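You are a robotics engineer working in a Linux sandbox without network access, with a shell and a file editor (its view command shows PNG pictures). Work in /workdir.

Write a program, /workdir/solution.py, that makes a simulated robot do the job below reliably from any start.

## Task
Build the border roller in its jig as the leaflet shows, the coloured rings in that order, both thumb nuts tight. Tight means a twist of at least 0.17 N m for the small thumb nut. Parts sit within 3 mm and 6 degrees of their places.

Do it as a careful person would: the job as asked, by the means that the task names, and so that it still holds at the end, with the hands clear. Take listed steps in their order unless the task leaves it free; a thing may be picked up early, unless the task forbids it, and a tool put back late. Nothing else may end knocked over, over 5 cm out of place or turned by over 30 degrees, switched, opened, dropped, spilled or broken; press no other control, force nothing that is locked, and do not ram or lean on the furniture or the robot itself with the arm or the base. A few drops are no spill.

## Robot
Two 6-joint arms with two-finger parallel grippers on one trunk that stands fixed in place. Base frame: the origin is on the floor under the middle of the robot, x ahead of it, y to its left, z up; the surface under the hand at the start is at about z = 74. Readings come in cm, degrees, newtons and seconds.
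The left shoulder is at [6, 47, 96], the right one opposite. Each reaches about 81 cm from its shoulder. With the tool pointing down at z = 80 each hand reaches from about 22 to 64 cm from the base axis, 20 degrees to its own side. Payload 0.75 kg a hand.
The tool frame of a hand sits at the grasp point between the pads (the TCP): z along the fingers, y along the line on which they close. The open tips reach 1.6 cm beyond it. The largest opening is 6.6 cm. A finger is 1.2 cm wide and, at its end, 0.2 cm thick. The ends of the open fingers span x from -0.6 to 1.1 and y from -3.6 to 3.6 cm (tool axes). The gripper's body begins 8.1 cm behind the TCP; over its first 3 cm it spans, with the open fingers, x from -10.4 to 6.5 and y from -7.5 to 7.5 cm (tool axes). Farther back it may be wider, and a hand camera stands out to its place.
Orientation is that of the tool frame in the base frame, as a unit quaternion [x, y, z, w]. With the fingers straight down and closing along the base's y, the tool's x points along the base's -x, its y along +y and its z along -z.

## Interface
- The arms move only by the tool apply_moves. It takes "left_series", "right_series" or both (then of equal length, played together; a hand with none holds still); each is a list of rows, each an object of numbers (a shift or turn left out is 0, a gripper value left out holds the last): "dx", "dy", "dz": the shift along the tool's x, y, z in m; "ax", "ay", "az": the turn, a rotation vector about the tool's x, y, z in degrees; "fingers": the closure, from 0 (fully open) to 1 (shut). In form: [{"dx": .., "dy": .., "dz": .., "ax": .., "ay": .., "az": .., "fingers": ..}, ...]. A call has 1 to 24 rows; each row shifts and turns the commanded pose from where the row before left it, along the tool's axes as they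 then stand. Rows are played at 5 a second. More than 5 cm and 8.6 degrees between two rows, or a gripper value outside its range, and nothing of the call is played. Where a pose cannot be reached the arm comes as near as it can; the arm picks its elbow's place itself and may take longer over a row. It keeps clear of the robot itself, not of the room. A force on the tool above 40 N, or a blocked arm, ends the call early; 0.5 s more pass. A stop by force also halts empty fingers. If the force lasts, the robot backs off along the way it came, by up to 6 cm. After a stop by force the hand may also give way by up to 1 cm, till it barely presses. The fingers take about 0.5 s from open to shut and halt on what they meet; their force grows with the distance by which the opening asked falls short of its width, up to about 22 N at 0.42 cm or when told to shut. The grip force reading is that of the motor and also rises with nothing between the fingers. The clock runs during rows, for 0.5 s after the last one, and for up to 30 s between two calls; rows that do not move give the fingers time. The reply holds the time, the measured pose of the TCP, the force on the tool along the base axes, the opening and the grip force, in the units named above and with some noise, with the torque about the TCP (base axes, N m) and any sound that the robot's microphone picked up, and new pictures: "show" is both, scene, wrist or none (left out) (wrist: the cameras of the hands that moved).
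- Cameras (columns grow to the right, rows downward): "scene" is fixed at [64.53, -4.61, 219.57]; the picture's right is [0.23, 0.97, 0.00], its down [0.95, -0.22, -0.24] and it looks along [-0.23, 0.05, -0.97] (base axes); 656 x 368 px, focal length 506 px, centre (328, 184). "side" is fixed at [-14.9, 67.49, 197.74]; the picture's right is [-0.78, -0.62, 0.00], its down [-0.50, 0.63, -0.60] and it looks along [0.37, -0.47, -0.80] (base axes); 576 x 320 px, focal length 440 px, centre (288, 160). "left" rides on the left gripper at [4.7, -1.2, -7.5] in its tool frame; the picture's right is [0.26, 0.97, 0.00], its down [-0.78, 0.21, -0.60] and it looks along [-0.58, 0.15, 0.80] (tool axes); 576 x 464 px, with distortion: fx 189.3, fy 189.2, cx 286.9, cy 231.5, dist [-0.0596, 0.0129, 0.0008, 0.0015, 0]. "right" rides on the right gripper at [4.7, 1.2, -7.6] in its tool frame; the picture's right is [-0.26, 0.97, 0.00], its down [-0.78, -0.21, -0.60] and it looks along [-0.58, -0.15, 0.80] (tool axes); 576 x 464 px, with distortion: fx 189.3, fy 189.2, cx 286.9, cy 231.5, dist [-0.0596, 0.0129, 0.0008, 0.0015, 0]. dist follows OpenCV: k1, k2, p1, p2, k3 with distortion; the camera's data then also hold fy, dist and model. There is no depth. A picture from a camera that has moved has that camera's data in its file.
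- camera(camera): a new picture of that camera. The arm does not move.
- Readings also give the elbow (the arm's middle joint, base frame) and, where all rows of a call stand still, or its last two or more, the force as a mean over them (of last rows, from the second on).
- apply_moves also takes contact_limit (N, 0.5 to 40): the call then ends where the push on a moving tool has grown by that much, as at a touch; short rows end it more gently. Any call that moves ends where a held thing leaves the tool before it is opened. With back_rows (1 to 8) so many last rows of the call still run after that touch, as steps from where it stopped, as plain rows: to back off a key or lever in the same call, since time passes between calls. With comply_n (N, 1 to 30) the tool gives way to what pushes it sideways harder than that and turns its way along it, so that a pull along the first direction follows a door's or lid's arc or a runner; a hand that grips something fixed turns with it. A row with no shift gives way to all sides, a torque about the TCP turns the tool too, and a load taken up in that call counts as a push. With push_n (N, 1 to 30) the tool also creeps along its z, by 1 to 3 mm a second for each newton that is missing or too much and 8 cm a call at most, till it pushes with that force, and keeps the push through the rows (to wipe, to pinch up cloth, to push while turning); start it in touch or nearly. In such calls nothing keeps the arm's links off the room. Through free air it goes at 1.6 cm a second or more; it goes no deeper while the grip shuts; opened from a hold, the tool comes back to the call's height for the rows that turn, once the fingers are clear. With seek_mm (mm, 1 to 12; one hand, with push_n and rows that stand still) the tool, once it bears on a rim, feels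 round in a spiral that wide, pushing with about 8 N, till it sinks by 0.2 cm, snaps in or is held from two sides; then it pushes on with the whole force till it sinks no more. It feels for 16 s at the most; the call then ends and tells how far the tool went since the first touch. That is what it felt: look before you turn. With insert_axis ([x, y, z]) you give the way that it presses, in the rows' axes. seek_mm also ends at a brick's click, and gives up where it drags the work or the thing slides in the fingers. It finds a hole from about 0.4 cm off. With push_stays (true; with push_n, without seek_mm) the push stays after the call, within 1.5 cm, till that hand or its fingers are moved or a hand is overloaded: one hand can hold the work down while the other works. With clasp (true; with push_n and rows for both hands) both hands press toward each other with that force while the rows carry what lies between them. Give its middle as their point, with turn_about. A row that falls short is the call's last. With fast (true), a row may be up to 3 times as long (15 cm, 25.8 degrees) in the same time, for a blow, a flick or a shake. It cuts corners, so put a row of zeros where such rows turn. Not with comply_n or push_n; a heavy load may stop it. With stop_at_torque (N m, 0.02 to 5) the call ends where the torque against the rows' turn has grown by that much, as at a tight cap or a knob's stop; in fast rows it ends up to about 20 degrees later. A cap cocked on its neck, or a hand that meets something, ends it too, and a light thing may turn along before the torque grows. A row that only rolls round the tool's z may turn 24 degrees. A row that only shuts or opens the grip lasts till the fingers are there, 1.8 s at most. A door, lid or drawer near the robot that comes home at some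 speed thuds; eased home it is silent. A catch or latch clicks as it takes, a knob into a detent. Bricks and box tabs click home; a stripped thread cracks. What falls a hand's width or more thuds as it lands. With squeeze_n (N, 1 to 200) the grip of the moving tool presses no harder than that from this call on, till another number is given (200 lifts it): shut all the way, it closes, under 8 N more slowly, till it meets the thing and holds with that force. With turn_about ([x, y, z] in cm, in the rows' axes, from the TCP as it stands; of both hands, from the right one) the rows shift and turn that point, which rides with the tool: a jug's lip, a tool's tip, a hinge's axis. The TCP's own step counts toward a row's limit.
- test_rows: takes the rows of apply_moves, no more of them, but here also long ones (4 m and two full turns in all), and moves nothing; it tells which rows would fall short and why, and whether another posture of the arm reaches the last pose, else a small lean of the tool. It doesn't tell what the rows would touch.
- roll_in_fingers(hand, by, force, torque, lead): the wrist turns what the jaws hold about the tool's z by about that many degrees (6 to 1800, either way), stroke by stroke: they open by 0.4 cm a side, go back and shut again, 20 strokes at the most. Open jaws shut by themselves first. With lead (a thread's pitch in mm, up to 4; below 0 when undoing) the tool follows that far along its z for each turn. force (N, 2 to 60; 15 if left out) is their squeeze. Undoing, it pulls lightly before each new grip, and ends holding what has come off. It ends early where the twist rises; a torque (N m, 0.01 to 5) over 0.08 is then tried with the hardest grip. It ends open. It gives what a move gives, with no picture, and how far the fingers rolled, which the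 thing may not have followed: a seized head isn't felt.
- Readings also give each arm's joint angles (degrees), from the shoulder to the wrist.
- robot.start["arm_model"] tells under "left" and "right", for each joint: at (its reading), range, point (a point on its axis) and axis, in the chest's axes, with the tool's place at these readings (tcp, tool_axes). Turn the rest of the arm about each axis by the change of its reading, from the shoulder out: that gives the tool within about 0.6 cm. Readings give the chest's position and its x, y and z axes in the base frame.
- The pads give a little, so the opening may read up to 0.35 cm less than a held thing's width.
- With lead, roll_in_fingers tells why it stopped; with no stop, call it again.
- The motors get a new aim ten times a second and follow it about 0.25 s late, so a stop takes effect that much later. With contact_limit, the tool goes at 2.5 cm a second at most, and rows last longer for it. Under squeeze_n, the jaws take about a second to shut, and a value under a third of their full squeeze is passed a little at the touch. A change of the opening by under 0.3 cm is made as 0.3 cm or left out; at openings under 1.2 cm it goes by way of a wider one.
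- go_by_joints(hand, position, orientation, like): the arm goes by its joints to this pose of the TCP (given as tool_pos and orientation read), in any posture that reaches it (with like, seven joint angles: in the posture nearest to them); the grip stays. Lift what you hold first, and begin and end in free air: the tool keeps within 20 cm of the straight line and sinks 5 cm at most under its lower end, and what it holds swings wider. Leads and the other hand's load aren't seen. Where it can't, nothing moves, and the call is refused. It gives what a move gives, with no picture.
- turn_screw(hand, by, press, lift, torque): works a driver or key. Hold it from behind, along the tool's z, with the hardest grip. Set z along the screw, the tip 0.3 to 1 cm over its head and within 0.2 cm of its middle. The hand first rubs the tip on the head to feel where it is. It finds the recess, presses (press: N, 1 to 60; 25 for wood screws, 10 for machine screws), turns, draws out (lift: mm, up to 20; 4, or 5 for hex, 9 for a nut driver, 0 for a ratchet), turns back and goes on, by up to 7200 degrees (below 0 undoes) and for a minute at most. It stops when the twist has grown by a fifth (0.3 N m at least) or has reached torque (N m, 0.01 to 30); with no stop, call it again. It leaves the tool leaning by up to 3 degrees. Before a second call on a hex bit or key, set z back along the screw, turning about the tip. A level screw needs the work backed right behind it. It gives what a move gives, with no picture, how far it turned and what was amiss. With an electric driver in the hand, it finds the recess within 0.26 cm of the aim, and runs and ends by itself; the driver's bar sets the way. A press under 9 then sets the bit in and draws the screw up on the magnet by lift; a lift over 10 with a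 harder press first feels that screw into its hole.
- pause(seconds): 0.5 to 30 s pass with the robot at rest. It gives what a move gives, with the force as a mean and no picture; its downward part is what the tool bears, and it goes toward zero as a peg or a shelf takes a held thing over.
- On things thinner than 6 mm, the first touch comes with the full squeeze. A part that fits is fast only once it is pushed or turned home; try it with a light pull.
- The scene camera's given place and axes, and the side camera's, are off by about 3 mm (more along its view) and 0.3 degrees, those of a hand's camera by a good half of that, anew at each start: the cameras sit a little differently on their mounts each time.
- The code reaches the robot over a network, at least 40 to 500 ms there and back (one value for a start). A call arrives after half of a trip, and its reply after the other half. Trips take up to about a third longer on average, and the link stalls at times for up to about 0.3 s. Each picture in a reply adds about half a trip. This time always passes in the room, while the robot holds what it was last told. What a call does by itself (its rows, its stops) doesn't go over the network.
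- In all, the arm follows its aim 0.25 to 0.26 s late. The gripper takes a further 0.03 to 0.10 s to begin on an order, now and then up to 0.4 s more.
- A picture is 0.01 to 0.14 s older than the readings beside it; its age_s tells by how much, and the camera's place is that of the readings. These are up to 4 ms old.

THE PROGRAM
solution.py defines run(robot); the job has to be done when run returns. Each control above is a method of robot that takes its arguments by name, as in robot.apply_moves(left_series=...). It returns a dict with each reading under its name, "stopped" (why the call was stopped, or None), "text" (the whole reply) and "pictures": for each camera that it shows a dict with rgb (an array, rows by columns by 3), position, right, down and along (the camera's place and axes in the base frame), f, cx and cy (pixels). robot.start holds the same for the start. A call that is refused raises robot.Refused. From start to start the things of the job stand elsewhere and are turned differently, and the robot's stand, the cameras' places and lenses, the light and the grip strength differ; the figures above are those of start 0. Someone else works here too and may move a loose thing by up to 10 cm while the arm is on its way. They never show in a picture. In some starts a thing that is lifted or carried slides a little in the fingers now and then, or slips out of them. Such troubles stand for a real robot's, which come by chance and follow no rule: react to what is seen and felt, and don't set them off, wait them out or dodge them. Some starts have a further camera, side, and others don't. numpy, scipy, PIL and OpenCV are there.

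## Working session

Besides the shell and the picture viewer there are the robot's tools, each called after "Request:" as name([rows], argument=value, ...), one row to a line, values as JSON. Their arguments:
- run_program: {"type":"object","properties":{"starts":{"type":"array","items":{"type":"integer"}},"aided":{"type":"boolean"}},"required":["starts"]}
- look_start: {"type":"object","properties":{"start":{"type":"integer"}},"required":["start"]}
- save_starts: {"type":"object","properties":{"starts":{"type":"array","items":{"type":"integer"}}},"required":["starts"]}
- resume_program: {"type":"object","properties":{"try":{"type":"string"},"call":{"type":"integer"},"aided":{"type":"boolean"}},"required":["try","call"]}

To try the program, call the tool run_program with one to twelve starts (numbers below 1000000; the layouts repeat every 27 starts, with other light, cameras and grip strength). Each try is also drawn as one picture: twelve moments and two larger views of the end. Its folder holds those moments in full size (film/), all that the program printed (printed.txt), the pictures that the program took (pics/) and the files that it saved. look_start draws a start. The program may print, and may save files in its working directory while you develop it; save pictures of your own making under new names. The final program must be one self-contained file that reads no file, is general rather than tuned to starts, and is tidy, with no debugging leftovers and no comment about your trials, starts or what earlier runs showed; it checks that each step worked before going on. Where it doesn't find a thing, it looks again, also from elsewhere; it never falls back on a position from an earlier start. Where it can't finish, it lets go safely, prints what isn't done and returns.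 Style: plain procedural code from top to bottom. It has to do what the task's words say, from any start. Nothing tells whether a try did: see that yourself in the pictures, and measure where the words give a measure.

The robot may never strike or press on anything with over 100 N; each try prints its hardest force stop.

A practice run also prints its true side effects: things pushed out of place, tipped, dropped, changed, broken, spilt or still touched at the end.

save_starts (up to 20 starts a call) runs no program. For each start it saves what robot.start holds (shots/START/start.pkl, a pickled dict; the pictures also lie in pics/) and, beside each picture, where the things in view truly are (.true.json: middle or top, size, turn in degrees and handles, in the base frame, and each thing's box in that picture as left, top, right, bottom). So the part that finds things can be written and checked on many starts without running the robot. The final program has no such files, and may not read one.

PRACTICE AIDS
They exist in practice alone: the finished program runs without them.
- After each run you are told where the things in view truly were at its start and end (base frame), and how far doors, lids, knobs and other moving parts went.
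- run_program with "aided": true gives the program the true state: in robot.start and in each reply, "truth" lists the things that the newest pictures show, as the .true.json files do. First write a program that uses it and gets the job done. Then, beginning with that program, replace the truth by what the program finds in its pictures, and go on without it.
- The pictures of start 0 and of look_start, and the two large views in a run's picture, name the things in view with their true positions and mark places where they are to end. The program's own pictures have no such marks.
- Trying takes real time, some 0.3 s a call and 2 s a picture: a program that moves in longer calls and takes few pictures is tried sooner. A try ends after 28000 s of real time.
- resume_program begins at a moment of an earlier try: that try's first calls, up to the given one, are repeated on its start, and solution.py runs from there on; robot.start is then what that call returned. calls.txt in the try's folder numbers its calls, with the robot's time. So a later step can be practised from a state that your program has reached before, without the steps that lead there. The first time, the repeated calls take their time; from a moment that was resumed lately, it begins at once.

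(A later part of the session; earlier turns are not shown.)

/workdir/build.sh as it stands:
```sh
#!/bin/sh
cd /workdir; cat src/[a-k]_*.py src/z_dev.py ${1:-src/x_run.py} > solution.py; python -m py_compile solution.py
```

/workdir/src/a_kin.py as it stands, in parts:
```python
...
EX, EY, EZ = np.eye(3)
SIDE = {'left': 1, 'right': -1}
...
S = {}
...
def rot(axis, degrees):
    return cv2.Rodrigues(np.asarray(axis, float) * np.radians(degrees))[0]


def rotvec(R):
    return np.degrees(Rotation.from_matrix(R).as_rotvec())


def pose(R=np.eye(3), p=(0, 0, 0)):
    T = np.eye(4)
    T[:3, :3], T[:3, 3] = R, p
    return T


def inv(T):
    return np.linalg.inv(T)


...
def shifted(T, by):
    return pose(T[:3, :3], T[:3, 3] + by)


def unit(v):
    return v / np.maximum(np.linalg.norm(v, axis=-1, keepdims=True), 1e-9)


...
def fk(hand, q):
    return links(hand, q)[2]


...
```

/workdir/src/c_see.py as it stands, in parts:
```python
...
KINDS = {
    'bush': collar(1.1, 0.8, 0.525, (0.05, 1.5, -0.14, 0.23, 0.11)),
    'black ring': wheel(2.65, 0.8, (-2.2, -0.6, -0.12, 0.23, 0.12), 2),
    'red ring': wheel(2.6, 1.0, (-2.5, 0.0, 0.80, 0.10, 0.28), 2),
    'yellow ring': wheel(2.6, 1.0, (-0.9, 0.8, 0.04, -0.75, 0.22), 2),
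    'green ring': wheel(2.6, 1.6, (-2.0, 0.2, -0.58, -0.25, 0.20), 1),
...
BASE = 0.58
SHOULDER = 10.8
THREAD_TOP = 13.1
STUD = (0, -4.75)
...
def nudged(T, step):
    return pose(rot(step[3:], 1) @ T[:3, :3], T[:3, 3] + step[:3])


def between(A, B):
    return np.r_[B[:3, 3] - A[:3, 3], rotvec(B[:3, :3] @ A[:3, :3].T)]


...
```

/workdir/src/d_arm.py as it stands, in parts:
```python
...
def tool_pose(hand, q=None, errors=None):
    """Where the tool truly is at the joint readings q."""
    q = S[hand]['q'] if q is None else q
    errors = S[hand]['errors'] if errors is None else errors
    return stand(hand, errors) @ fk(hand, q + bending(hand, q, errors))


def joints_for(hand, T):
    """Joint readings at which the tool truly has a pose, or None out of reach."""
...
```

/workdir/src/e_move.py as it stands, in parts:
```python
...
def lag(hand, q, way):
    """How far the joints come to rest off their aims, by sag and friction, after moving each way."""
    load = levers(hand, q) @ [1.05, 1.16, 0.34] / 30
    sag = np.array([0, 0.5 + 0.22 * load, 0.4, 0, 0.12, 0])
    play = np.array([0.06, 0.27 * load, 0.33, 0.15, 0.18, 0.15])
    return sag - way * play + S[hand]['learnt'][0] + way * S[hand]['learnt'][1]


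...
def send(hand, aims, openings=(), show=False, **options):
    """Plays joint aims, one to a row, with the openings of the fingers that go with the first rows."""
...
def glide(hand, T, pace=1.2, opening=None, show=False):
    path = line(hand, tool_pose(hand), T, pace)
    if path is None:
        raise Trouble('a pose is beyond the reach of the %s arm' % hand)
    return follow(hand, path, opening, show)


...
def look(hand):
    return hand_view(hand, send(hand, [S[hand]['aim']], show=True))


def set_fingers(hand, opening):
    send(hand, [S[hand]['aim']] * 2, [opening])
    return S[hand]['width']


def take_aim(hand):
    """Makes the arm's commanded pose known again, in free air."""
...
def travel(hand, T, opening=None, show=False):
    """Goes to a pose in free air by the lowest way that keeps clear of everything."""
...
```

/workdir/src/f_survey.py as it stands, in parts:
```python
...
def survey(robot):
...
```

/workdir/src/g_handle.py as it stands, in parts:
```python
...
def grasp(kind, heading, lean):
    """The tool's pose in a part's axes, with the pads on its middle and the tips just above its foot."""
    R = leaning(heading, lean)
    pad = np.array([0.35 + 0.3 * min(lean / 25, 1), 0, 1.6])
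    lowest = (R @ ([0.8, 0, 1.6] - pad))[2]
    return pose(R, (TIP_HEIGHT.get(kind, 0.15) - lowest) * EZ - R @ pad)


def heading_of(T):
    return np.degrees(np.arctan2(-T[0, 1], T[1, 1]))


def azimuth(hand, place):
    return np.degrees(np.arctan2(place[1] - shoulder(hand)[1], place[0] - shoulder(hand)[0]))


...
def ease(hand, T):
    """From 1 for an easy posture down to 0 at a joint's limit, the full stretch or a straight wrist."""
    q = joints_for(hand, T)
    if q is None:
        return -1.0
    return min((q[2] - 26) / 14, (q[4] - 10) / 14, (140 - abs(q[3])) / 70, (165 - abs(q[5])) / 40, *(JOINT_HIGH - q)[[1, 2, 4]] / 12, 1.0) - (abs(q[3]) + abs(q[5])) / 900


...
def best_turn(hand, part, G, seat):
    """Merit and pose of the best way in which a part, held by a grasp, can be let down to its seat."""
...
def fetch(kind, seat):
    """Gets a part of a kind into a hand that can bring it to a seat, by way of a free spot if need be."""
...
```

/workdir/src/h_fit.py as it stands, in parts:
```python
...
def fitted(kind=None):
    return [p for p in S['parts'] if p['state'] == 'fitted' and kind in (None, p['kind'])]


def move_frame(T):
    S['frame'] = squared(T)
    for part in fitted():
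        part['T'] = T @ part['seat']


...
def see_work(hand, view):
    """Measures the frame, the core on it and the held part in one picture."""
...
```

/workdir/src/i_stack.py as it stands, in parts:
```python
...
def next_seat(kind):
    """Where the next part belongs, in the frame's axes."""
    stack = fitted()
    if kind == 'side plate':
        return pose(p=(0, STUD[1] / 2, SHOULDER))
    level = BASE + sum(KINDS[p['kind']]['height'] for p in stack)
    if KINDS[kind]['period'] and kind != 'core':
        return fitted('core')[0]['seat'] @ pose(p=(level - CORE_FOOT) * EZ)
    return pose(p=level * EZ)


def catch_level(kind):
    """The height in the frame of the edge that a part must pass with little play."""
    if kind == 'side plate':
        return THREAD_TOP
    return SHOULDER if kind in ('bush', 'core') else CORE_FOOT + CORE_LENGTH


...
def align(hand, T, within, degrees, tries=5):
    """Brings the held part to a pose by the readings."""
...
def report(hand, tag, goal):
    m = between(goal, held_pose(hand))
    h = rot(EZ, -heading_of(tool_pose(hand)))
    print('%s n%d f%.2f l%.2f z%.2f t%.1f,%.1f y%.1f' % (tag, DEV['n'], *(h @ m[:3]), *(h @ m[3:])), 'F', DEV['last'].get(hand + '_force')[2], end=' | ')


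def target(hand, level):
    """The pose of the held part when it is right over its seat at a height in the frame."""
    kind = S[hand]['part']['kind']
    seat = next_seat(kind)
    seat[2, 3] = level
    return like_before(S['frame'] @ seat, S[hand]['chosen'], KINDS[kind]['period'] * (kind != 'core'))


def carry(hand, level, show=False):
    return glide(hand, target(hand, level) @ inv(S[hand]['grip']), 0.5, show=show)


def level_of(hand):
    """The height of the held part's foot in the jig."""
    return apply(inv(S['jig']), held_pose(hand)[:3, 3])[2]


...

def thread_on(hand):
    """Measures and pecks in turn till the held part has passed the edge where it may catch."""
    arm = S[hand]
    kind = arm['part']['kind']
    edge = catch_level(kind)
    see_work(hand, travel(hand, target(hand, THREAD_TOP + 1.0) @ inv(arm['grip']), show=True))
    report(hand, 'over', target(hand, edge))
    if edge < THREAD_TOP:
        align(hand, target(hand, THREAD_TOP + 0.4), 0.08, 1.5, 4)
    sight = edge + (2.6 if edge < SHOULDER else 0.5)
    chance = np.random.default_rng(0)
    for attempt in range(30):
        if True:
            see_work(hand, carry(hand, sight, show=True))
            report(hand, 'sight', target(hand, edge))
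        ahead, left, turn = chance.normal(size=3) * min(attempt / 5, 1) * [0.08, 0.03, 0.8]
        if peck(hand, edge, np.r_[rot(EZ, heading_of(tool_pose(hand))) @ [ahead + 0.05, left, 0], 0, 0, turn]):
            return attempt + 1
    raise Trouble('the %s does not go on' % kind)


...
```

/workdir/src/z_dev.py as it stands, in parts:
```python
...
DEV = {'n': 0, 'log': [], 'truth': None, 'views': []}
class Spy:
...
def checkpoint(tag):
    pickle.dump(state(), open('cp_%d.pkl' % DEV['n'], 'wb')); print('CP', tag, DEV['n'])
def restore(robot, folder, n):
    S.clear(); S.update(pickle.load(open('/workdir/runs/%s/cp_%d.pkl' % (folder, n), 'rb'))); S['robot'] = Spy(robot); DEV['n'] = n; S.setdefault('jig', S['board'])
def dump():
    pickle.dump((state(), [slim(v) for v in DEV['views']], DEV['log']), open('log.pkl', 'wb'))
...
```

View /workdir/start0/pics/000_scene.png

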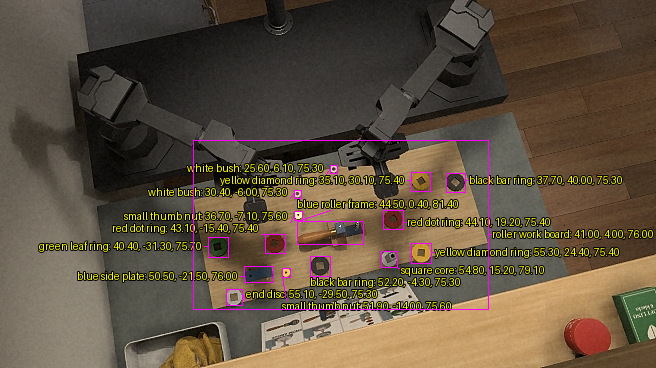

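```bash
cd /workdir && ls runs; grep -l "seek_mm" runs/*/calls.txt; grep -l "push_n" runs/*/calls.txt; head -c 1500 runs/019_start6/calls.txt; echo; tail -n 30 runs/019_start6/printed.txt | cut -c1-260; ls v | head -50; ls runs/019_start6
```

```text
003_start3
004_start0
005_start0
006_start1
007_start1
008_start0
009_start0
010_start15
010_start4
011_start6
012_start15
013_start6
014_start6
015_start6
016_start6
017_start6
018_start6
019_start6
1 0.8 s go_by_joints
2 4.6 s apply_moves
3 5.4 s go_by_joints
4 9.0 s apply_moves
5 9.1 s camera
6 13.2 s apply_moves
7 15.8 s apply_moves
8 18.7 s apply_moves
9 23.1 s apply_moves
10 25.2 s apply_moves
11 28.2 s apply_moves
12 30.3 s apply_moves
13 34.6 s apply_moves
14 37.6 s apply_moves
15 40.3 s apply_moves
16 43.1 s apply_moves
17 47.6 s apply_moves
18 49.6 s apply_moves
19 52.7 s apply_moves
20 54.8 s apply_moves
21 59.4 s apply_moves
22 94.0 s apply_moves
23 94.9 s apply_moves
24 96.8 s apply_moves
25 98.3 s apply_moves
26 99.0 s apply_moves
27 100.2 s apply_moves
28 102.0 s apply_moves
29 106.2 s apply_moves
30 107.1 s apply_moves
31 108.1 s apply_moves
32 109.1 s apply_moves
33 110.1 s apply_moves
34 111.1 s apply_moves
35 111.9 s apply_moves
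36 113.1 s apply_moves
37 114.1 s apply_moves
38 115.0 s apply_moves
39 115.8 s apply_moves
40 116.6 s apply_moves
41 118.8 s apply_moves
42 120.0 s apply_moves
43 121.0 s apply_moves
44 121.8 s apply_moves
45 122.7 s apply_moves
46 123.7 s apply_moves
47 124.7 s apply_moves
48 126.5 s apply_moves
49 130.7 s apply_moves
50 132.0 s apply_moves
51 135.2 s apply_moves
52 139.5 s apply_moves
53 141.6 s apply_moves
54 142.9 s apply_moves
55 144.1 s apply_moves
56 145.1 s apply_moves
57 145.8 s apply_moves
58 146.8 s apply_moves
59 147.8 s apply_moves
60 149.0 s apply_moves
61 150.8 s apply_moves
62 156.4 s apply_moves
63 157.2 s apply_moves
64 158.5 s apply_moves
65 159.3 s apply_moves
66 160.1 s apply_moves
67 161.1 s apply_moves
68
hover n153 f0.07 l-0.18 z0.45 t0.1,0.2 y-0.5 F 2.1 | slid n154 f0.22 l0.01 z-0.51 t0.1,0.1 y-0.1 F 0.4 | level n155 f0.09 l-0.07 z-0.64 t0.1,-0.3 y-0.2 F -2.2 | RESULT 0 0 0 True
  grip change [ 0.07 -0.04 -0.23  0.32  0.56  0.09] core yaw 40.5
hover n158 f0.01 l-0.04 z0.46 t0.0,-0.1 y-0.2 F 1.8 | slid n159 f0.11 l0.08 z-0.40 t-0.1,0.4 y0.1 F 2.4 | level n160 f-0.04 l-0.04 z-0.78 t0.1,0.1 y-0.1 F -2.6 | RESULT 0 0 0 True
  grip change [ 0.02 -0.    0.   -0.06  0.   -0.  ] core yaw 40.5
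hover n164 f0.05 l-0.03 z0.44 t0.2,0.1 y-0.1 F 2.0 | slid n165 f0.17 l0.27 z0.17 t0.1,-0.3 y0.6 F 6.6 | level n166 f-0.07 l0.10 z-0.27 t-0.0,-0.2 y0.3 F -1.5 | RESULT 0.1 0 0 False
  grip change [ 0.   -0.01 -0.01 -0.03  0.06  0.02] core yaw 43.9
hover n171 f0.11 l0.13 z0.52 t-0.2,-0.2 y0.3 F -3.3 | slid n172 f0.11 l0.31 z0.12 t0.2,-0.0 y0.2 F 6.3 | level n173 f0.19 l0.25 z0.15 t0.3,-0.9 y0.5 F 3.0 | RESULT -0.1 0 0 False
  grip change [ 0.01 -0.01 -0.01  0.06  0.03  0.05] core yaw 49.4
hover n177 f0.03 l-0.05 z0.48 t-0.2,-0.1 y0.1 F 2.0 | slid n178 f-0.00 l-0.01 z-0.49 t-0.2,0.6 y0.1 F 3.6 | level n179 f0.01 l-0.05 z-0.60 t-0.0,0.3 y0.1 F -1.1 | RESULT 0 0.1 0 True
  grip change [ 0.   -0.   -0.   -0.16  0.14 -0.04] core yaw 50.5
hover n182 f0.03 l-0.06 z0.40 t-0.1,0.1 y0.1 F 1.6 | slid n183 f-0.01 l0.04 z-0.56 t-0.0,0.4 y0.1 F 2.8 | level n184 f-0.00 l-0.00 z-0.67 t-0.2,0.1 y0.1 F -2.8 | RESULT 0 -0.1 0 True
  grip change [ 0.01 -0.   -0.02 -0.08  0.12  0.01] core yaw 50.8
hover n187 f0.09 l-0.04 z0.52 t-0.0,-0.1 y-0.2 F 0.5 | slid n188 f-0.02 l-0.04 z-0.47 t-0.1,0.6 y-0.0 F 3.2 | level n189 f-0.02 l-0.07 z-0.74 t-0.3,0.1 y0.0 F -2.0 | RESULT 0 0 3 True
  grip change [ 0.    0.   -0.    0.03  0.01  0.04] core yaw 53.2
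hover n193 f-0.04 l-0.05 z0.41 t-0.2,-0.1 y0.0 F 2.0 | slid n194 f-0.02 l-0.03 z-0.59 t-0.2,0.4 y-0.0 F 1.2 | level n195 f-0.01 l-0.05 z-0.70 t-0.1,0.2 y-0.2 F -2.7 | RESULT 0 0 -3 True
  grip change [ 0.01  0.01 -0.   -0.08  0.04 -0.01] core yaw 50.6
hover n198 f0.00 l0.01 z0.41 t0.1,0.1 y-0.1 F 2.2 | slid n199 f0.22 l0.26 z0.09 t0.2,-0.1 y0.4 F 7.9 | level n200 f0.25 l0.10 z0.06 t0.1,-0.8 y0.1 F 3.2 | RESULT 0.1 0.1 2 False
  grip change [-0.   -0.01 -0.   -0.04  0.09 -0.02] core yaw 53.4
hover n204 f0.00 l-0.01 z0.43 t-0.1,-0.1 y-0.2 F 2.0 | slid n205 f0.07 l0.08 z-0.48 t0.1,0.1 y-0.0 F 2.3 | level n206 f0.02 l0.04 z-0.63 t-0.1,0.0 y0.1 F -2.4 | RESULT -0.1 -0.1 -2 True
  grip change [-0.01  0.01 -0.01 -0.02  0.03  0.07] core yaw 51.4
[np.True_, np.True_, np.False_, np.False_, np.True_, np.True_, np.True_, np.True_, np.False_, np.True_]
a.png
leaf0.png
leaf1.png
scenes0.png
scenes1.png
scenes2.png
calls.txt
film
film.png
log.pkl
pics
printed.txt
solution.py
```

```bash
cd /workdir && cat shots/6/pics/000_scene.true.json | head -c 5000; ls shots/6 shots/6/pics
```

```text
{"time_s": 0.0, "things": [{"name": "white bush", "centre": [33.8, 5.0, 75.3], "size": [2.2, 2.2, 0.8], "yaw": -169.0, "tilt": 0, "foot_top_z": [74.9, 75.7], "box": [292, 204, 301, 213]}, {"name": "square core", "centre": [57.6, 11.3, 79.1], "size": [4.4, 4.4, 8.5], "yaw": -177.0, "tilt": 0, "foot_top_z": [74.9, 83.4], "box": [255, 102, 273, 125]}, {"name": "black bar ring", "centre": [46.8, 34.2, 75.3], "size": [5.5, 5.5, 0.8], "yaw": -174.0, "tilt": 0, "foot_top_z": [74.9, 75.7], "box": [163, 155, 186, 177]}, {"name": "red dot ring", "centre": [48.4, -20.5, 75.4], "size": [5.5, 5.5, 1.0], "yaw": -13.0, "tilt": 0, "foot_top_z": [74.9, 75.9], "box": [383, 134, 398, 152]}, {"name": "yellow diamond ring",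 "centre": [30.7, 21.4, 75.4], "size": [5.5, 5.5, 1.0], "yaw": 145.0, "tilt": 0, "foot_top_z": [74.9, 75.9], "box": [223, 216, 241, 238]}, {"name": "green leaf ring", "centre": [35.1, -38.7, 75.7], "size": [5.5, 5.5, 1.6], "yaw": 67.0, "tilt": 0, "foot_top_z": [74.9, 76.5], "box": [464, 176, 486, 197]}, {"name": "yellow diamond ring", "centre": [57.4, 23.2, 75.4], "size": [5.5, 5.5, 1.0], "yaw": -62.0, "tilt": 0, "foot_top_z": [74.9, 75.9], "box": [206, 110, 228, 132]}, {"name": "red dot ring", "centre": [44.5, 12.5, 75.4], "size": [5.5, 5.5, 1.0], "yaw": -25.0, "tilt": 0, "foot_top_z": [74.9, 75.9], "box": [255, 157, 274, 177]}, {"name": "black bar ring", "centre": [34.2, -14.0, 75.3], "size": [5.5, 5.5, 0.8], "yaw": 143.0, "tilt": 0, "foot_top_z": [74.9, 75.7], "box": [362, 194, 377, 212]}, {"name": "end disc", "centre": [44.2, -34.3, 75.3], "size": [4.4, 4.4, 0.8], "yaw": 133.0, "tilt": 0, "foot_top_z": [74.9, 75.7], "box": [442, 144, 460, 162]}, {"name": "white bush", "centre": [34.2, -1.9, 75.3], "size": [2.2, 2.2, 0.8], "yaw": -163.0, "tilt": 0, "foot_top_z": [74.9, 75.7], "box": [320, 200, 329, 209]}, {"name": "blue side plate", "centre": [55.5, -26.5, 76.0], "size": [7.6, 3.0, 0.6], "yaw": -90.0, "tilt": 0, "foot_top_z": [75.7, 76.3], "box": [399, 104, 431, 117]}, {"name": "small thumb nut", "centre": [59.0, -14.1, 75.6], "size": [2.4, 2.4, 1.4], "yaw": 48.0, "tilt": 0, "foot_top_z": [74.9, 76.3], "box": [359, 97, 369, 107]}, {"name": "small thumb nut", "centre": [55.9, -19.2, 75.6], "size": [2.4, 2.4, 1.4], "yaw": 88.0, "tilt": 0, "foot_top_z": [74.9, 76.3], "box": [381, 107, 391, 117]}, {"name": "blue roller frame", "centre": [49.5, -4.6, 81.4], "size": [18.3, 3.0, 13.1], "yaw": -90.0, "tilt": 2, "foot_top_z": [74.6, 88.2], "box": [292, 126, 369, 152]}, {"name":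 "roller work board", "centre": [46.0, -1.0, 76.0], "size": [80.0, 32.0, 4.1], "yaw": -90.0, "tilt": 0, "foot_top_z": [74.0, 78.1], "box": [154, 84, 484, 230]}]}shots/6:
pics
start.pkl

shots/6/pics:
000_left.json
000_left.png
000_left.true.json
000_right.json
000_right.png
000_right.true.json
000_scene.json
000_scene.png
000_scene.true.json
000_side.json
000_side.png
000_side.true.json
```

```bash
cd /workdir && grep -c "seek_mm" runs/*/solution.py | grep -v ":0"; grep -c "push_n\|comply_n" runs/*/solution.py | grep -v ":0"; echo done
```

```text
runs/013_start6/solution.py:1
runs/013_start6/solution.py:1
done
```

View /workdir/v/leaf0.png

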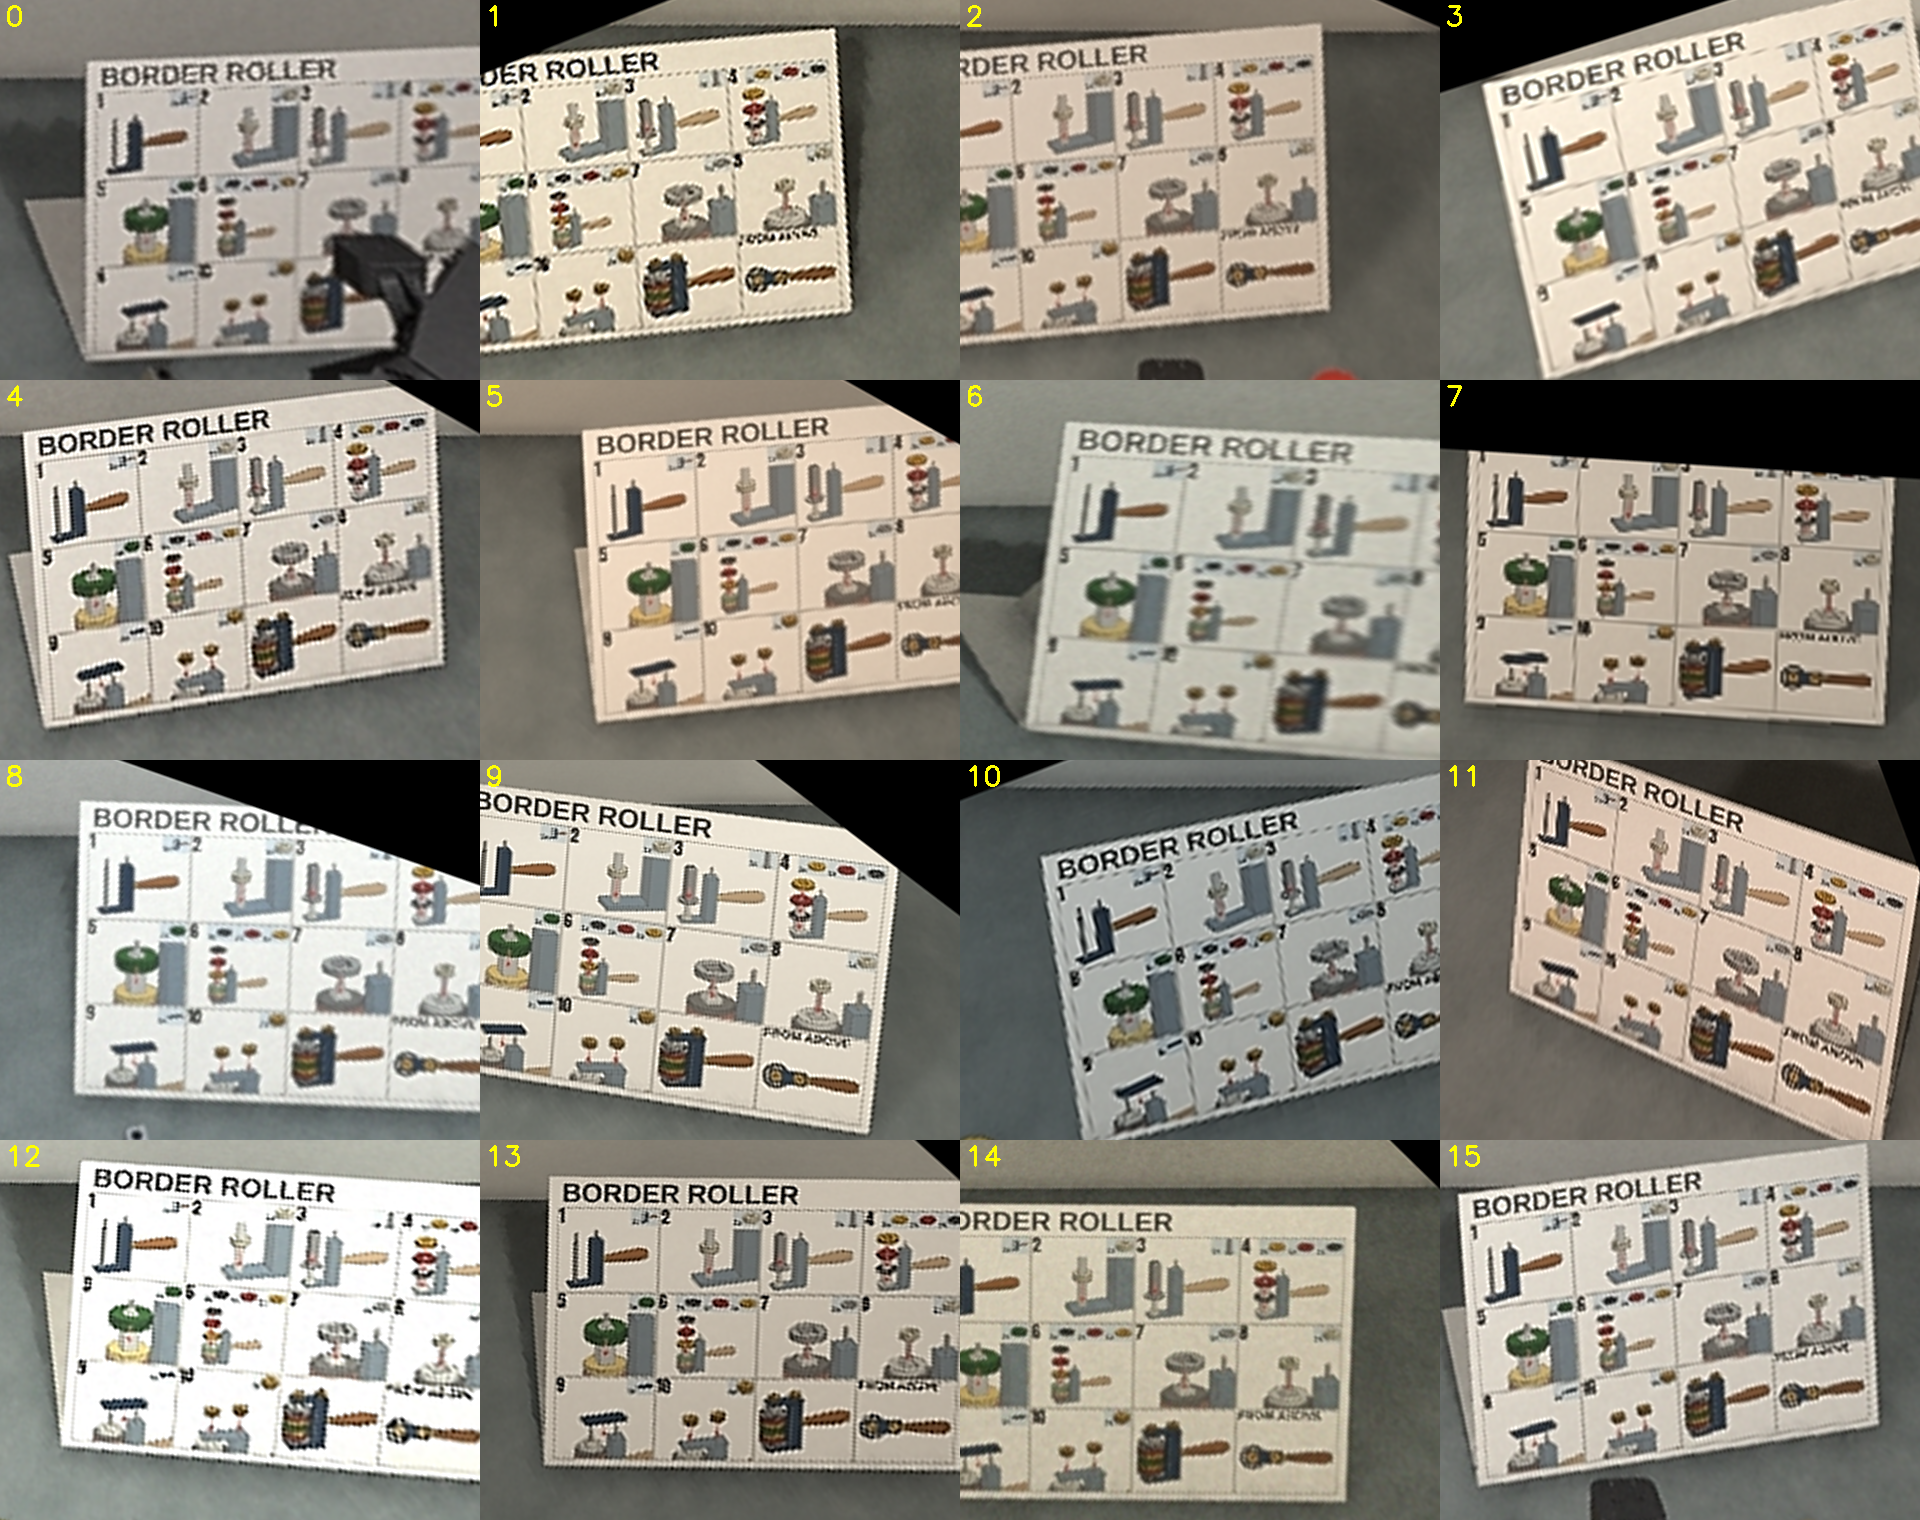

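View /workdir/runs/019_start6/film.png

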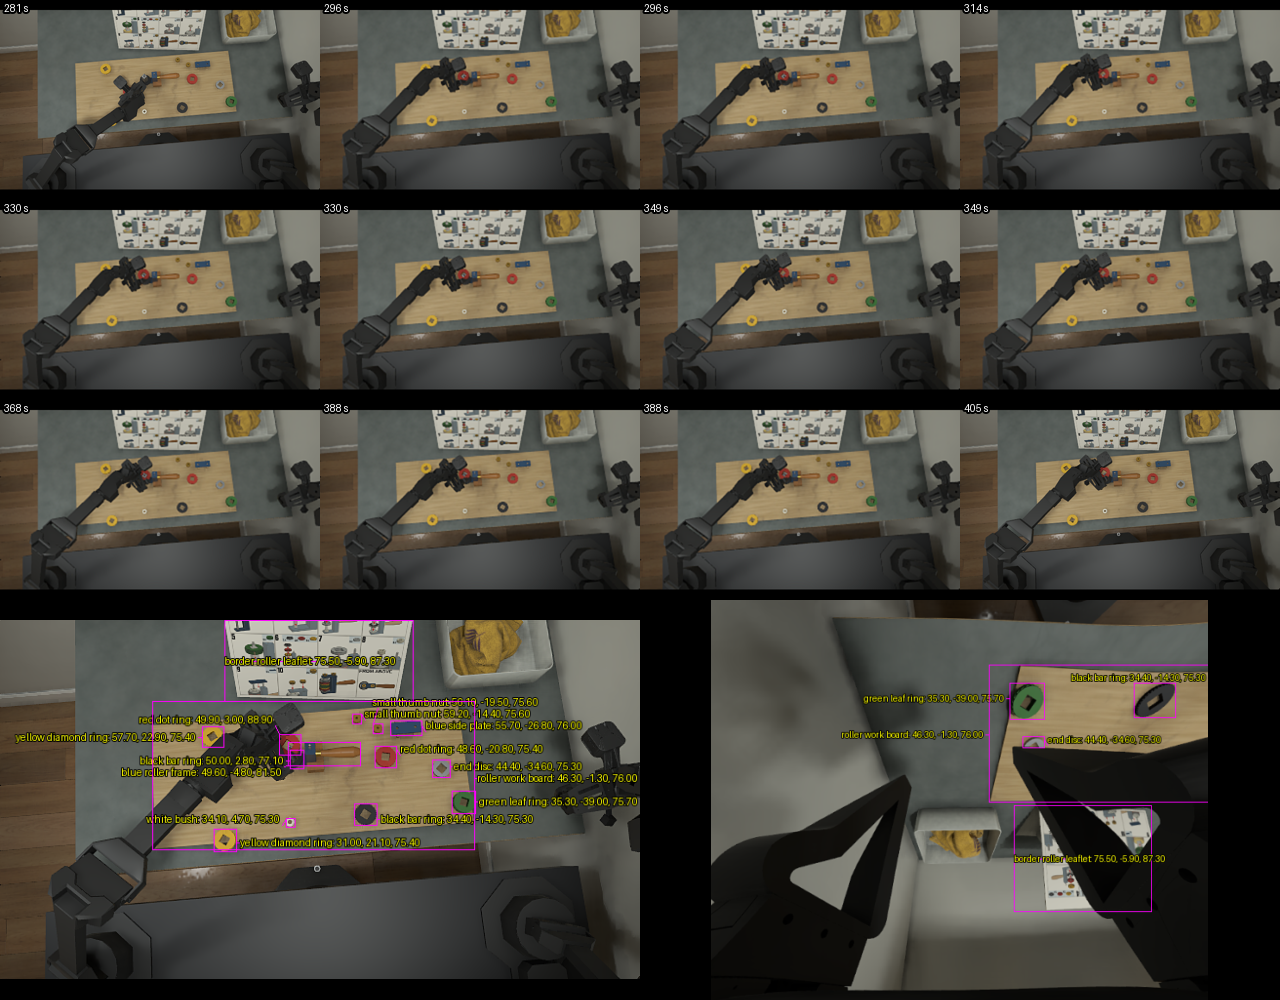

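```bash
cd /workdir && grep -n "seek_mm" -B25 -A12 runs/013_start6/solution.py | cut -c1-240 | tail -70; cut -c1-400 runs/013_start6/printed.txt | tail -30
```

```text
1163-    try:
1164-        hand = 'left'; arm = S[hand]; S['frame'] = S['board'] @ FRAME_IN_JIG
1165-        arm['grip'] = arm['grip']
1166-        at0 = see_work(hand, look(hand)); R = rot(EZ, np.degrees(np.arctan2(at0[1, 0], at0[0, 0])))
1167-        at = lambda x, y, z: S['frame'] @ pose(R, (x, y, z)) @ inv(arm['grip'])
1168-        def see(tag):
1169-            a = see_work(hand, look(hand)); print(tag, DEV['at'], 'F', DEV['last'].get('left_mean force')); return a
1170-        def hover(x, y):
1171-            arm['touching'] = False
1172-            glide(hand, shifted(tool_pose(hand), (SHOULDER + 0.5 - (inv(S['frame']) @ tool_pose(hand) @ arm['grip'])[2, 3]) * EZ), 0.5)
1173-            if arm['unsure']: take_aim(hand)
1174-            see_work(hand, look(hand))
1175-            settle(hand, at(x, y, SHOULDER + 0.4), 0.07, 3)
1176-            return see('hover')
1177-        def down(depth):
1178-            arm['touching'] = True
1179-            glide(hand, shifted(tool_pose(hand), -depth * S['frame'][:3, 2]), 0.2)
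1180-            return see('  down')
1181-        def spiral(radius):
1182-            C = fk(hand, arm['aim'])
1183-            aims = [ik(hand, shifted(C, radius * min(k / 12, (23 - k) / 6, 1) * np.array([np.cos(k * 1.05), np.sin(k * 1.05), 0]))) for k in range(24)]
1184-            send(hand, aims)
1185-            return see('  spiral')
1186-        def seek():
1187-            axis = tool_pose(hand)[:3, :3].T @ -EZ
1188:            r = send(hand, [arm['aim']] * 3, push_n=3, seek_mm=4, insert_axis=axis.tolist())
1189-            print('  ', r['stopped'], [l for l in r['text'].split('\n') if not l.startswith(('left_', 'right_', 'chest', 'left j'))])
1190-            arm['unsure'] = True
1191-            return see('  seek')
1192-        for x, y, how in ((0, 0, 's'), (0.1, 0, 's'), (0, 0.12, 's'), (-0.1, -0.1, 's'), (0.1, -0.1, 's'), (0.12, 0.1, 'k')):
1193-            hover(x, y)
1194-            a = down(1.2)
1195-            if a[2, 3] > SHOULDER - 0.35:
1196-                a = spiral(0.4) if how == 's' else seek()
1197-    finally:
1198-        dump()
hover n56 at [ 0.03 -0.06 11.18] tilt [-0.76 -0.46] m 0.50 0.68 top [ 0.07 -0.04 -0.  ] F [2.68, -2.71, -2.76]
  down n58 at [ 0.16 -0.23 10.85] tilt [-1.66 -1.34] m 0.54 0.68 top [ 0.25  0.13 -0.07] F [-1.41, 2.75, 9.68]
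  spiral n60 at [ 0.15 -0.2  10.87] tilt [-1.4  -1.59] m 0.50 0.65 top [ 0.41  0.18 -0.14] F [-3.65, 4.73, 9.28]
hover n66 at [ 0.14  0.   11.23] tilt [0.28 0.89] m 0.48 0.65 top [ 0.22  0.04 -0.07] F [4.58, -4.8, -2.49]
  down n68 at [ 0.2  -0.08 10.89] tilt [-0.29 -0.34] m 0.52 0.68 top [ 0.41  0.15 -0.13] F [-1.97, 2.82, 12.46]
  spiral n70 at [ 0.23 -0.17 10.88] tilt [ 0.35 -0.47] m 0.55 0.70 top [ 0.37  0.17 -0.12] F [-5.21, 5.74, 9.65]
hover n75 at [ 0.03  0.18 11.33] tilt [-0.27 -0.08] m 0.74 0.71 top [ 0.24  0.11 -0.11] F [2.98, -3.26, -2.58]
  down n77 at [ 0.22  0.03 10.88] tilt [-0.94 -0.35] m 0.50 0.69 top [ 0.31  0.2  -0.13] F [-1.54, 1.75, 8.24]
  spiral n79 at [ 0.2   0.02 10.92] tilt [-0.95 -0.59] m 0.49 0.71 top [ 0.39  0.16 -0.17] F [-2.6, 2.56, 8.75]
hover n85 at [ 0.08 -0.18 11.24] tilt [ 0.58 -0.17] m 0.52 0.73 top [ 0.32  0.15 -0.15] F [0.14, 0.27, -3.75]
  down n87 at [ 0.28 -0.24 10.98] tilt [ 0.71 -0.81] m 0.72 0.72 top [ 0.37  0.2  -0.26] F [-2.74, 3.83, 12.54]
  spiral n89 at [ 0.46 -0.39 10.93] tilt [ 1.65 -1.84] m 0.61 0.71 top [ 0.21  0.33 -0.23] F [-3.5, 3.91, 9.01]
hover n95 at [ 0.25 -0.32 11.28] tilt [0.41 0.06] m 0.51 0.75 top [ 0.07  0.32 -0.23] F [6.9, -6.92, -1.71]
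  down n97 at [ 0.16 -0.13  9.95] tilt [-0.27  0.78] m 0.52 0.70 top [ 0.19  0.2  -0.15] F [0.41, -0.71, 2.21]
hover n103 at [ 0.13  0.08 11.01] tilt [ 0.6 -0.4] m 0.52 0.70 top [ 0.09  0.33 -0.18] F [-4.36, 4.12, 0.68]
  down n105 at [ 0.1  -0.15  9.86] tilt [1.32 1.19] m 0.62 0.67 top [ 0.04  0.36 -0.16] F [1.31, -2.23, 2.88]
```

```bash
cd /workdir && cat > src/x_run.py <<'EOF'
def run(robot):
    restore(robot, '014_start6', 147)
    try:
        hand='left'; arm=S[hand]; part=arm['part']; kind=part['kind']; seat=next_seat(kind); edge=catch_level(kind)
        arm['chosen'] = best_turn(hand, part, inv(arm['grip']), S['frame'] @ seat)[1]
        see_work(hand, travel(hand, target(hand, THREAD_TOP + 1.0) @ inv(arm['grip']), show=True))
        res=[]
        for ahead,left,turn in [(0,0,0),(.1,0,0),(-.1,0,0),(0,.1,0),(0,-.1,0),(0,0,3)]:
            aside=np.r_[rot(EZ, heading_of(tool_pose(hand))) @ [ahead + 0.15, left+0.05, 0], 0, 0, turn]
            carry(hand, edge+0.5)
            align(hand, nudged(target(hand, edge + 0.2), aside), 0.06, 1.0, 4)
            report(hand,'hover',target(hand,edge))
            axis = tool_pose(hand)[:3, :3].T @ -EZ
            arm['touching']=True
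            t0=DEV['last']['clock']
            r = send(hand, [arm['aim']] * 3, push_n=3, seek_mm=3, insert_axis=axis.tolist())
            print(r['clock']-t0, r['stopped'], [l for l in r['text'].split('\n') if not l.startswith(('left_', 'right_', 'chest', 'left j','clock'))])
            arm.update(aim=arm['q'] - lag(hand, arm['q'], 0), way=np.zeros(6), unsure=True)
            report(hand,'seek',target(hand,edge))
            glide(hand, shifted(tool_pose(hand), (THREAD_TOP+0.8-level_of(hand))*EZ), 0.5)
            arm['touching']=False
            take_aim(hand)
            g=arm['grip']; see_work(hand, carry(hand, THREAD_TOP+0.8, show=True))
            print('  grip change',between(g,arm['grip']),'core yaw',rotvec(fitted('core')[0]['seat'][:3,:3])[2].round(1), S['jig'][:2,3])
    finally:
        dump()
EOF
./build.sh
```

```text
(no output)
```

Request:
resume_program(try="014_start6", call=147)

```text
start 6: the program ran to its end; ended at 442 s after 49 calls; force stops 0; side effects: br ring5 is still touched; picture: runs/020_start6/film.png
truly, at the start (base frame, cm): white bush middle [33.8, 5.0, 75.3], turned -169.0 degrees; square core middle [57.6, 11.3, 79.1], turned -177.0 degrees; black bar ring middle [46.8, 34.2, 75.3], turned -174.0 degrees; red dot ring middle [48.4, -20.5, 75.4], turned -13.0 degrees; yellow diamond ring middle [30.7, 21.4, 75.4], turned 145.0 degrees; green leaf ring middle [35.1, -38.7, 75.7], turned 67.0 degrees; yellow diamond ring middle [57.4, 23.2, 75.4], turned -62.0 degrees; red dot ring middle [44.5, 12.5, 75.4], turned -25.0 degrees; black bar ring middle [34.2, -14.0, 75.3], turned 143.0 degrees; end disc middle [44.2, -34.3, 75.3], turned 133.0 degrees; white bush middle [34.2, -1.9, 75.3],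 turned -163.0 degrees; blue side plate middle [55.5, -26.5, 76.0], turned -90.0 degrees; small thumb nut middle [59.0, -14.1, 75.6], turned 48.0 degrees; small thumb nut middle [55.9, -19.2, 75.6], turned 88.0 degrees; blue roller frame middle [49.5, -4.6, 81.4], turned -90.0 degrees; roller work board middle [46.0, -1.0, 76.0], turned -90.0 degrees
truly, at the end (base frame, cm): white bush middle [34.3, 4.7, 75.3], turned -170.0 degrees; square core middle [50.1, 2.9, 80.5], turned -134.0 degrees; black bar ring middle [50.1, 2.9, 77.1], turned 47.0 degrees; red dot ring middle [48.8, -20.9, 75.4], turned -14.0 degrees; yellow diamond ring middle [31.3, 21.1, 75.4], turned 145.0 degrees; green leaf ring middle [35.4, -39.0, 75.7], turned 66.0 degrees; yellow diamond ring middle [58.0, 22.8, 75.4], turned -62.0 degrees; red dot ring middle [49.9, 3.0, 89.1], turned -137.0 degrees; black bar ring middle [34.6, -14.3, 75.3], turned 142.0 degrees; end disc middle [44.5, -34.7, 75.3], turned 132.0 degrees; blue side plate middle [55.9, -26.9, 76.0], turned -90.0 degrees; small thumb nut middle [59.4, -14.5, 75.6], turned 47.0 degrees; small thumb nut middle [56.3, -19.6, 75.6], turned 88.0 degrees; blue roller frame middle [50.0, -4.8, 81.5], turned -91.0 degrees; roller work board middle [46.5, -1.4, 76.0], turned -90.0 degrees; border roller leaflet middle [75.5, -5.9, 87.3], turned -96.0 degrees
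rom two sides; the commanded pose is now the measured one ['the left tool went since the first touch: [-0.23, 0.04, -7.07]', 'stopped in row 3 (left hand): it sank and bears again, or is held from two sides; the commanded pose is now the measured one']
seek n152 f0.35 l0.05 z-7.29 t0.1,-0.6 y-0.1 F 1.1 |   grip change [ 0.09 -0.07 -0.24  0.22  0.61  0.14] core yaw 41.6 [45.73 -1.04]
hover n159 f0.19 l0.05 z0.11 t0.1,0.3 y-0.1 F -1.8 | 9.0 stopped in row 3 (left hand): it sank and bears again, or is held from two sides; the commanded pose is now the measured one ['the left tool went since the first touch: [-0.09, 0.07, -2.99]', 'stopped in row 3 (left hand): it sank and bears again, or is held from two sides; the commanded pose is now the measured one']
seek n160 f0.33 l0.15 z-2.93 t0.6,-1.0 y-0.1 F -1.4 |   grip change [ 0.01  0.01 -0.01 -0.12  0.09 -0.08] core yaw 44.7 [45.77 -1.05]
hover n168 f0.05 l0.10 z0.13 t0.1,0.1 y-0.3 F -1.5 | 18.200000000000045 None ['the left tool went since the first touch: [-0.08, 0.35, -0.28]']
seek n169 f0.12 l0.33 z-0.11 t0.5,-2.1 y-0.6 F 9.1 |   grip change [-0.01  0.    0.01 -0.02  0.16  0.05] core yaw 45.9 [45.81 -1.07]
hover n177 f0.23 l0.14 z0.36 t0.0,-0.1 y0.2 F -2.2 | 13.700000000000045 stopped in row 3 (left hand): it sank and bears again, or is held from two sides; the commanded pose is now the measured one ['the left tool went since the first touch: [-0.32, 0.32, -0.82]', 'stopped in row 3 (left hand): it sank and bears again, or is held from two sides; the commanded pose is now the measured one']
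seek n178 f0.41 l0.31 z-0.10 t0.8,-2.4 y-0.3 F 1.6 |   grip change [ 0.01  0.01 -0.    0.09  0.19  0.07] core yaw 44.7 [46.08 -1.26]
hover n186 f0.17 l-0.08 z0.25 t-0.0,0.1 y0.0 F -3.5 | 20.700000000000045 None ['the left tool went since the first touch: [-0.27, 0.57, -6.15]']
seek n187 f0.16 l0.17 z-5.70 t0.3,0.3 y-2.3 F 1.1 |   grip change [ 0.   -0.   -0.01 -0.02  0.25  0.04] core yaw 42.9 [46.26 -1.37]
hover n192 f0.16 l0.10 z0.26 t-0.1,-0.1 y2.7 F 2.3 | 7.699999999999989 stopped in row 3 (left hand): it sank and bears again, or is held from two sides; the commanded pose is now the measured one ['the left tool went since the first touch: [0.02, -0.13, -7.06]', 'stopped in row 3 (left hand): it sank and bears again, or is held from two sides; the commanded pose is now the measured one']
seek n193 f0.33 l0.11 z-7.20 t-0.2,-0.4 y3.0 F 1.8 |   grip change [ 0.01 -0.   -0.01 -0.03  0.19  0.11] core yaw 47.0 [46.28 -1.4 ]
```

```bash
cd /workdir && cat > t25.py <<'EOF'
exec(open('dev.py').read())
for h in SIDE: S[h]={'errors':np.zeros(21)}
for bc in [(41,4),(46,-1),(51,-1),(46,4),(41,-6)]:
  for sy in (4.2,-0.55):
    out=[]
    for hand in SIDE:
      p=np.array([bc[0]+3.5,bc[1]+sy,74.9+13.1]); az=azimuth(hand,p)
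      for lean in (20,30,40,50):
        ok=[d for d in range(-180,180,5) if ease(hand,shifted(grasp('nut',az+d,lean),p))>0.15]
        out.append('%s%d:%s'%(hand[0],lean,(ok[0],ok[-1],len(ok)*5-5) if ok else None))
    print(bc,sy,' '.join(out).replace(', ',','))
p=np.array([49.5,3.2,88]); az=azimuth('left',p)
for d in range(-60,61,15): print(d,joints_for('left',shifted(grasp('nut',az+d,35),p)))
EOF
python t25.py
```

```text
(41, 4) 4.2 l20:(-115,115,230) l30:(-105,105,210) l40:(-100,100,200) l50:(-95,95,165) r20:None r30:(-30,30,60) r40:(-45,45,90) r50:(-50,50,100)
(41, 4) -0.55 l20:(-85,85,170) l30:(-85,85,170) l40:(-85,85,170) l50:(-85,85,145) r20:(-40,40,80) r30:(-55,55,110) r40:(-60,60,120) r50:(-65,65,115)
(46, -1) 4.2 l20:(-55,55,110) l30:(-65,65,130) l40:(-70,70,140) l50:(-70,70,115) r20:None r30:(-35,35,70) r40:(-50,50,100) r50:(-55,55,110)
(46, -1) -0.55 l20:(-10,10,20) l30:(-45,45,90) l40:(-55,55,110) l50:(-60,60,120) r20:(-45,45,90) r30:(-60,60,120) r40:(-65,65,130) r50:(-65,65,115)
(51, -1) 4.2 l20:None l30:(-45,45,90) l40:(-55,55,110) l50:(-60,60,120) r20:None r30:None r40:(-30,30,60) r50:(-40,40,80)
(51, -1) -0.55 l20:None l30:(-10,10,20) l40:(-40,40,80) l50:(-45,45,90) r20:None r30:(-35,35,70) r40:(-50,50,100) r50:(-55,55,110)
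(46, 4) 4.2 l20:(-85,85,170) l30:(-85,85,170) l40:(-85,85,170) l50:(-85,85,145) r20:None r30:None r40:(-30,30,60) r50:(-40,40,80)
(46, 4) -0.55 l20:(-55,55,110) l30:(-65,65,130) l40:(-70,70,140) l50:(-70,70,115) r20:None r30:(-35,35,70) r40:(-50,50,100) r50:(-55,55,110)
(41, -6) 4.2 l20:(-50,50,100) l30:(-65,65,130) l40:(-70,70,140) l50:(-70,70,125) r20:(-75,75,150) r30:(-80,80,160) r40:(-80,80,160) r50:(-80,80,135)
(41, -6) -0.55 l20:None l30:(-40,40,80) l40:(-50,50,100) l50:(-55,55,110) r20:(-105,105,210) r30:(-100,100,200) r40:(-95,95,190) r50:(-90,90,155)
-60 [ 34.78  50.69  46.6   34.44  72.87 -77.95]
-45 [ 36.27  43.21  60.67  32.99  58.38 -67.15]
-30 [ 38.63  38.31  69.66  28.21  46.3  -51.62]
-15 [ 41.71  35.42  74.87  17.42  37.41 -29.32]
0 [45.2  34.45 76.6  -0.   33.95  0.  ]
15 [ 48.69  35.42  74.87 -17.42  37.41  29.32]
30 [ 51.76  38.31  69.66 -28.21  46.3   51.62]
45 [ 54.12  43.21  60.67 -32.99  58.38  67.15]
60 [ 55.62  50.69  46.6  -34.44  72.87  77.95]
```

```bash
cd /workdir && python - <<'EOF'
import re
s=open('src/i_stack.py').read()
s=s.replace("""    level = BASE + sum""","""    if kind == 'nut':
        return pose(p=(0, STUD[1] * (len(fitted('nut')) == 0), SHOULDER + KINDS['side plate']['height']))
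    level = BASE + sum""")
s=s.replace("""    if kind == 'side plate':
        return THREAD_TOP""","""    if kind in ('side plate', 'nut'):
        return THREAD_TOP""")
s=s.replace("""def thread_on(hand):""","""def seek(hand, edge, aside):
    \"\"\"Lets the robot feel round on the edge that the held part has to pass and tells whether it went by.\"\"\"
    arm = S[hand]
    align(hand, nudged(target(hand, edge + 0.25), aside), 0.06, 1.0, 4)
    report(hand, 'hover', target(hand, edge))
    down = inv(fk(hand, arm['q'])) @ fk(hand, joints_for(hand, shifted(tool_pose(hand), -2 * EZ)))
    arm['touching'] = True
    r = send(hand, [arm['aim']] * 3, push_n=2, seek_mm=3, insert_axis=unit(down[:3, 3]).tolist())
    arm.update(aim=arm['q'] - lag(hand, arm['q'], 0), way=np.zeros(6), unsure=True)
    report(hand, 'seek ' + str(r['stopped'])[30:42], target(hand, edge))
    return edge - level_of(hand) > 0.5


def thread_on(hand):""")
open('src/i_stack.py','w').write(s)
EOF
cat > src/x_run.py <<'EOF'
def run(robot):
    try:
        survey(Spy(robot)); checkpoint('survey')
        kind='side plate'; seat=next_seat(kind); edge=catch_level(kind)
        hand=fetch(kind, S['frame'] @ seat); arm=S[hand]; part=arm['part']
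        arm['chosen'] = best_turn(hand, part, inv(arm['grip']), S['frame'] @ seat)[1]
        checkpoint('plate in hand')
        see_work(hand, travel(hand, target(hand, THREAD_TOP + 1.0) @ inv(arm['grip']), show=True))
        for k in range(6):
            see_work(hand, carry(hand, THREAD_TOP+0.5, show=True))
            ok=seek(hand, edge, np.zeros(6)); look(hand); print(ok, DEV['m'])
            if ok: break
            glide(hand, shifted(tool_pose(hand), (THREAD_TOP+0.8-level_of(hand))*EZ), 0.5)
            arm['touching']=False
            take_aim(hand)
        set_fingers(hand, 4.0)
        arm.update(part=None, touching=False); part.update(state='fitted', seat=seat); move_frame(S['frame'])
        glide(hand, shifted(tool_pose(hand), 4 * EZ)); take_aim(hand); see_work(hand, look(hand))
        checkpoint('plate on')
        kind='nut'; seat=next_seat(kind)
        hand=fetch(kind, S['frame'] @ seat); arm=S[hand]; part=arm['part']
        arm['chosen'] = best_turn(hand, part, inv(arm['grip']), S['frame'] @ seat)[1]
        see_work(hand, travel(hand, target(hand, THREAD_TOP + 1.0) @ inv(arm['grip']), show=True))
        checkpoint('nut over')
    finally:
        dump()
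EOF
./build.sh
```

```text
(no output)
```

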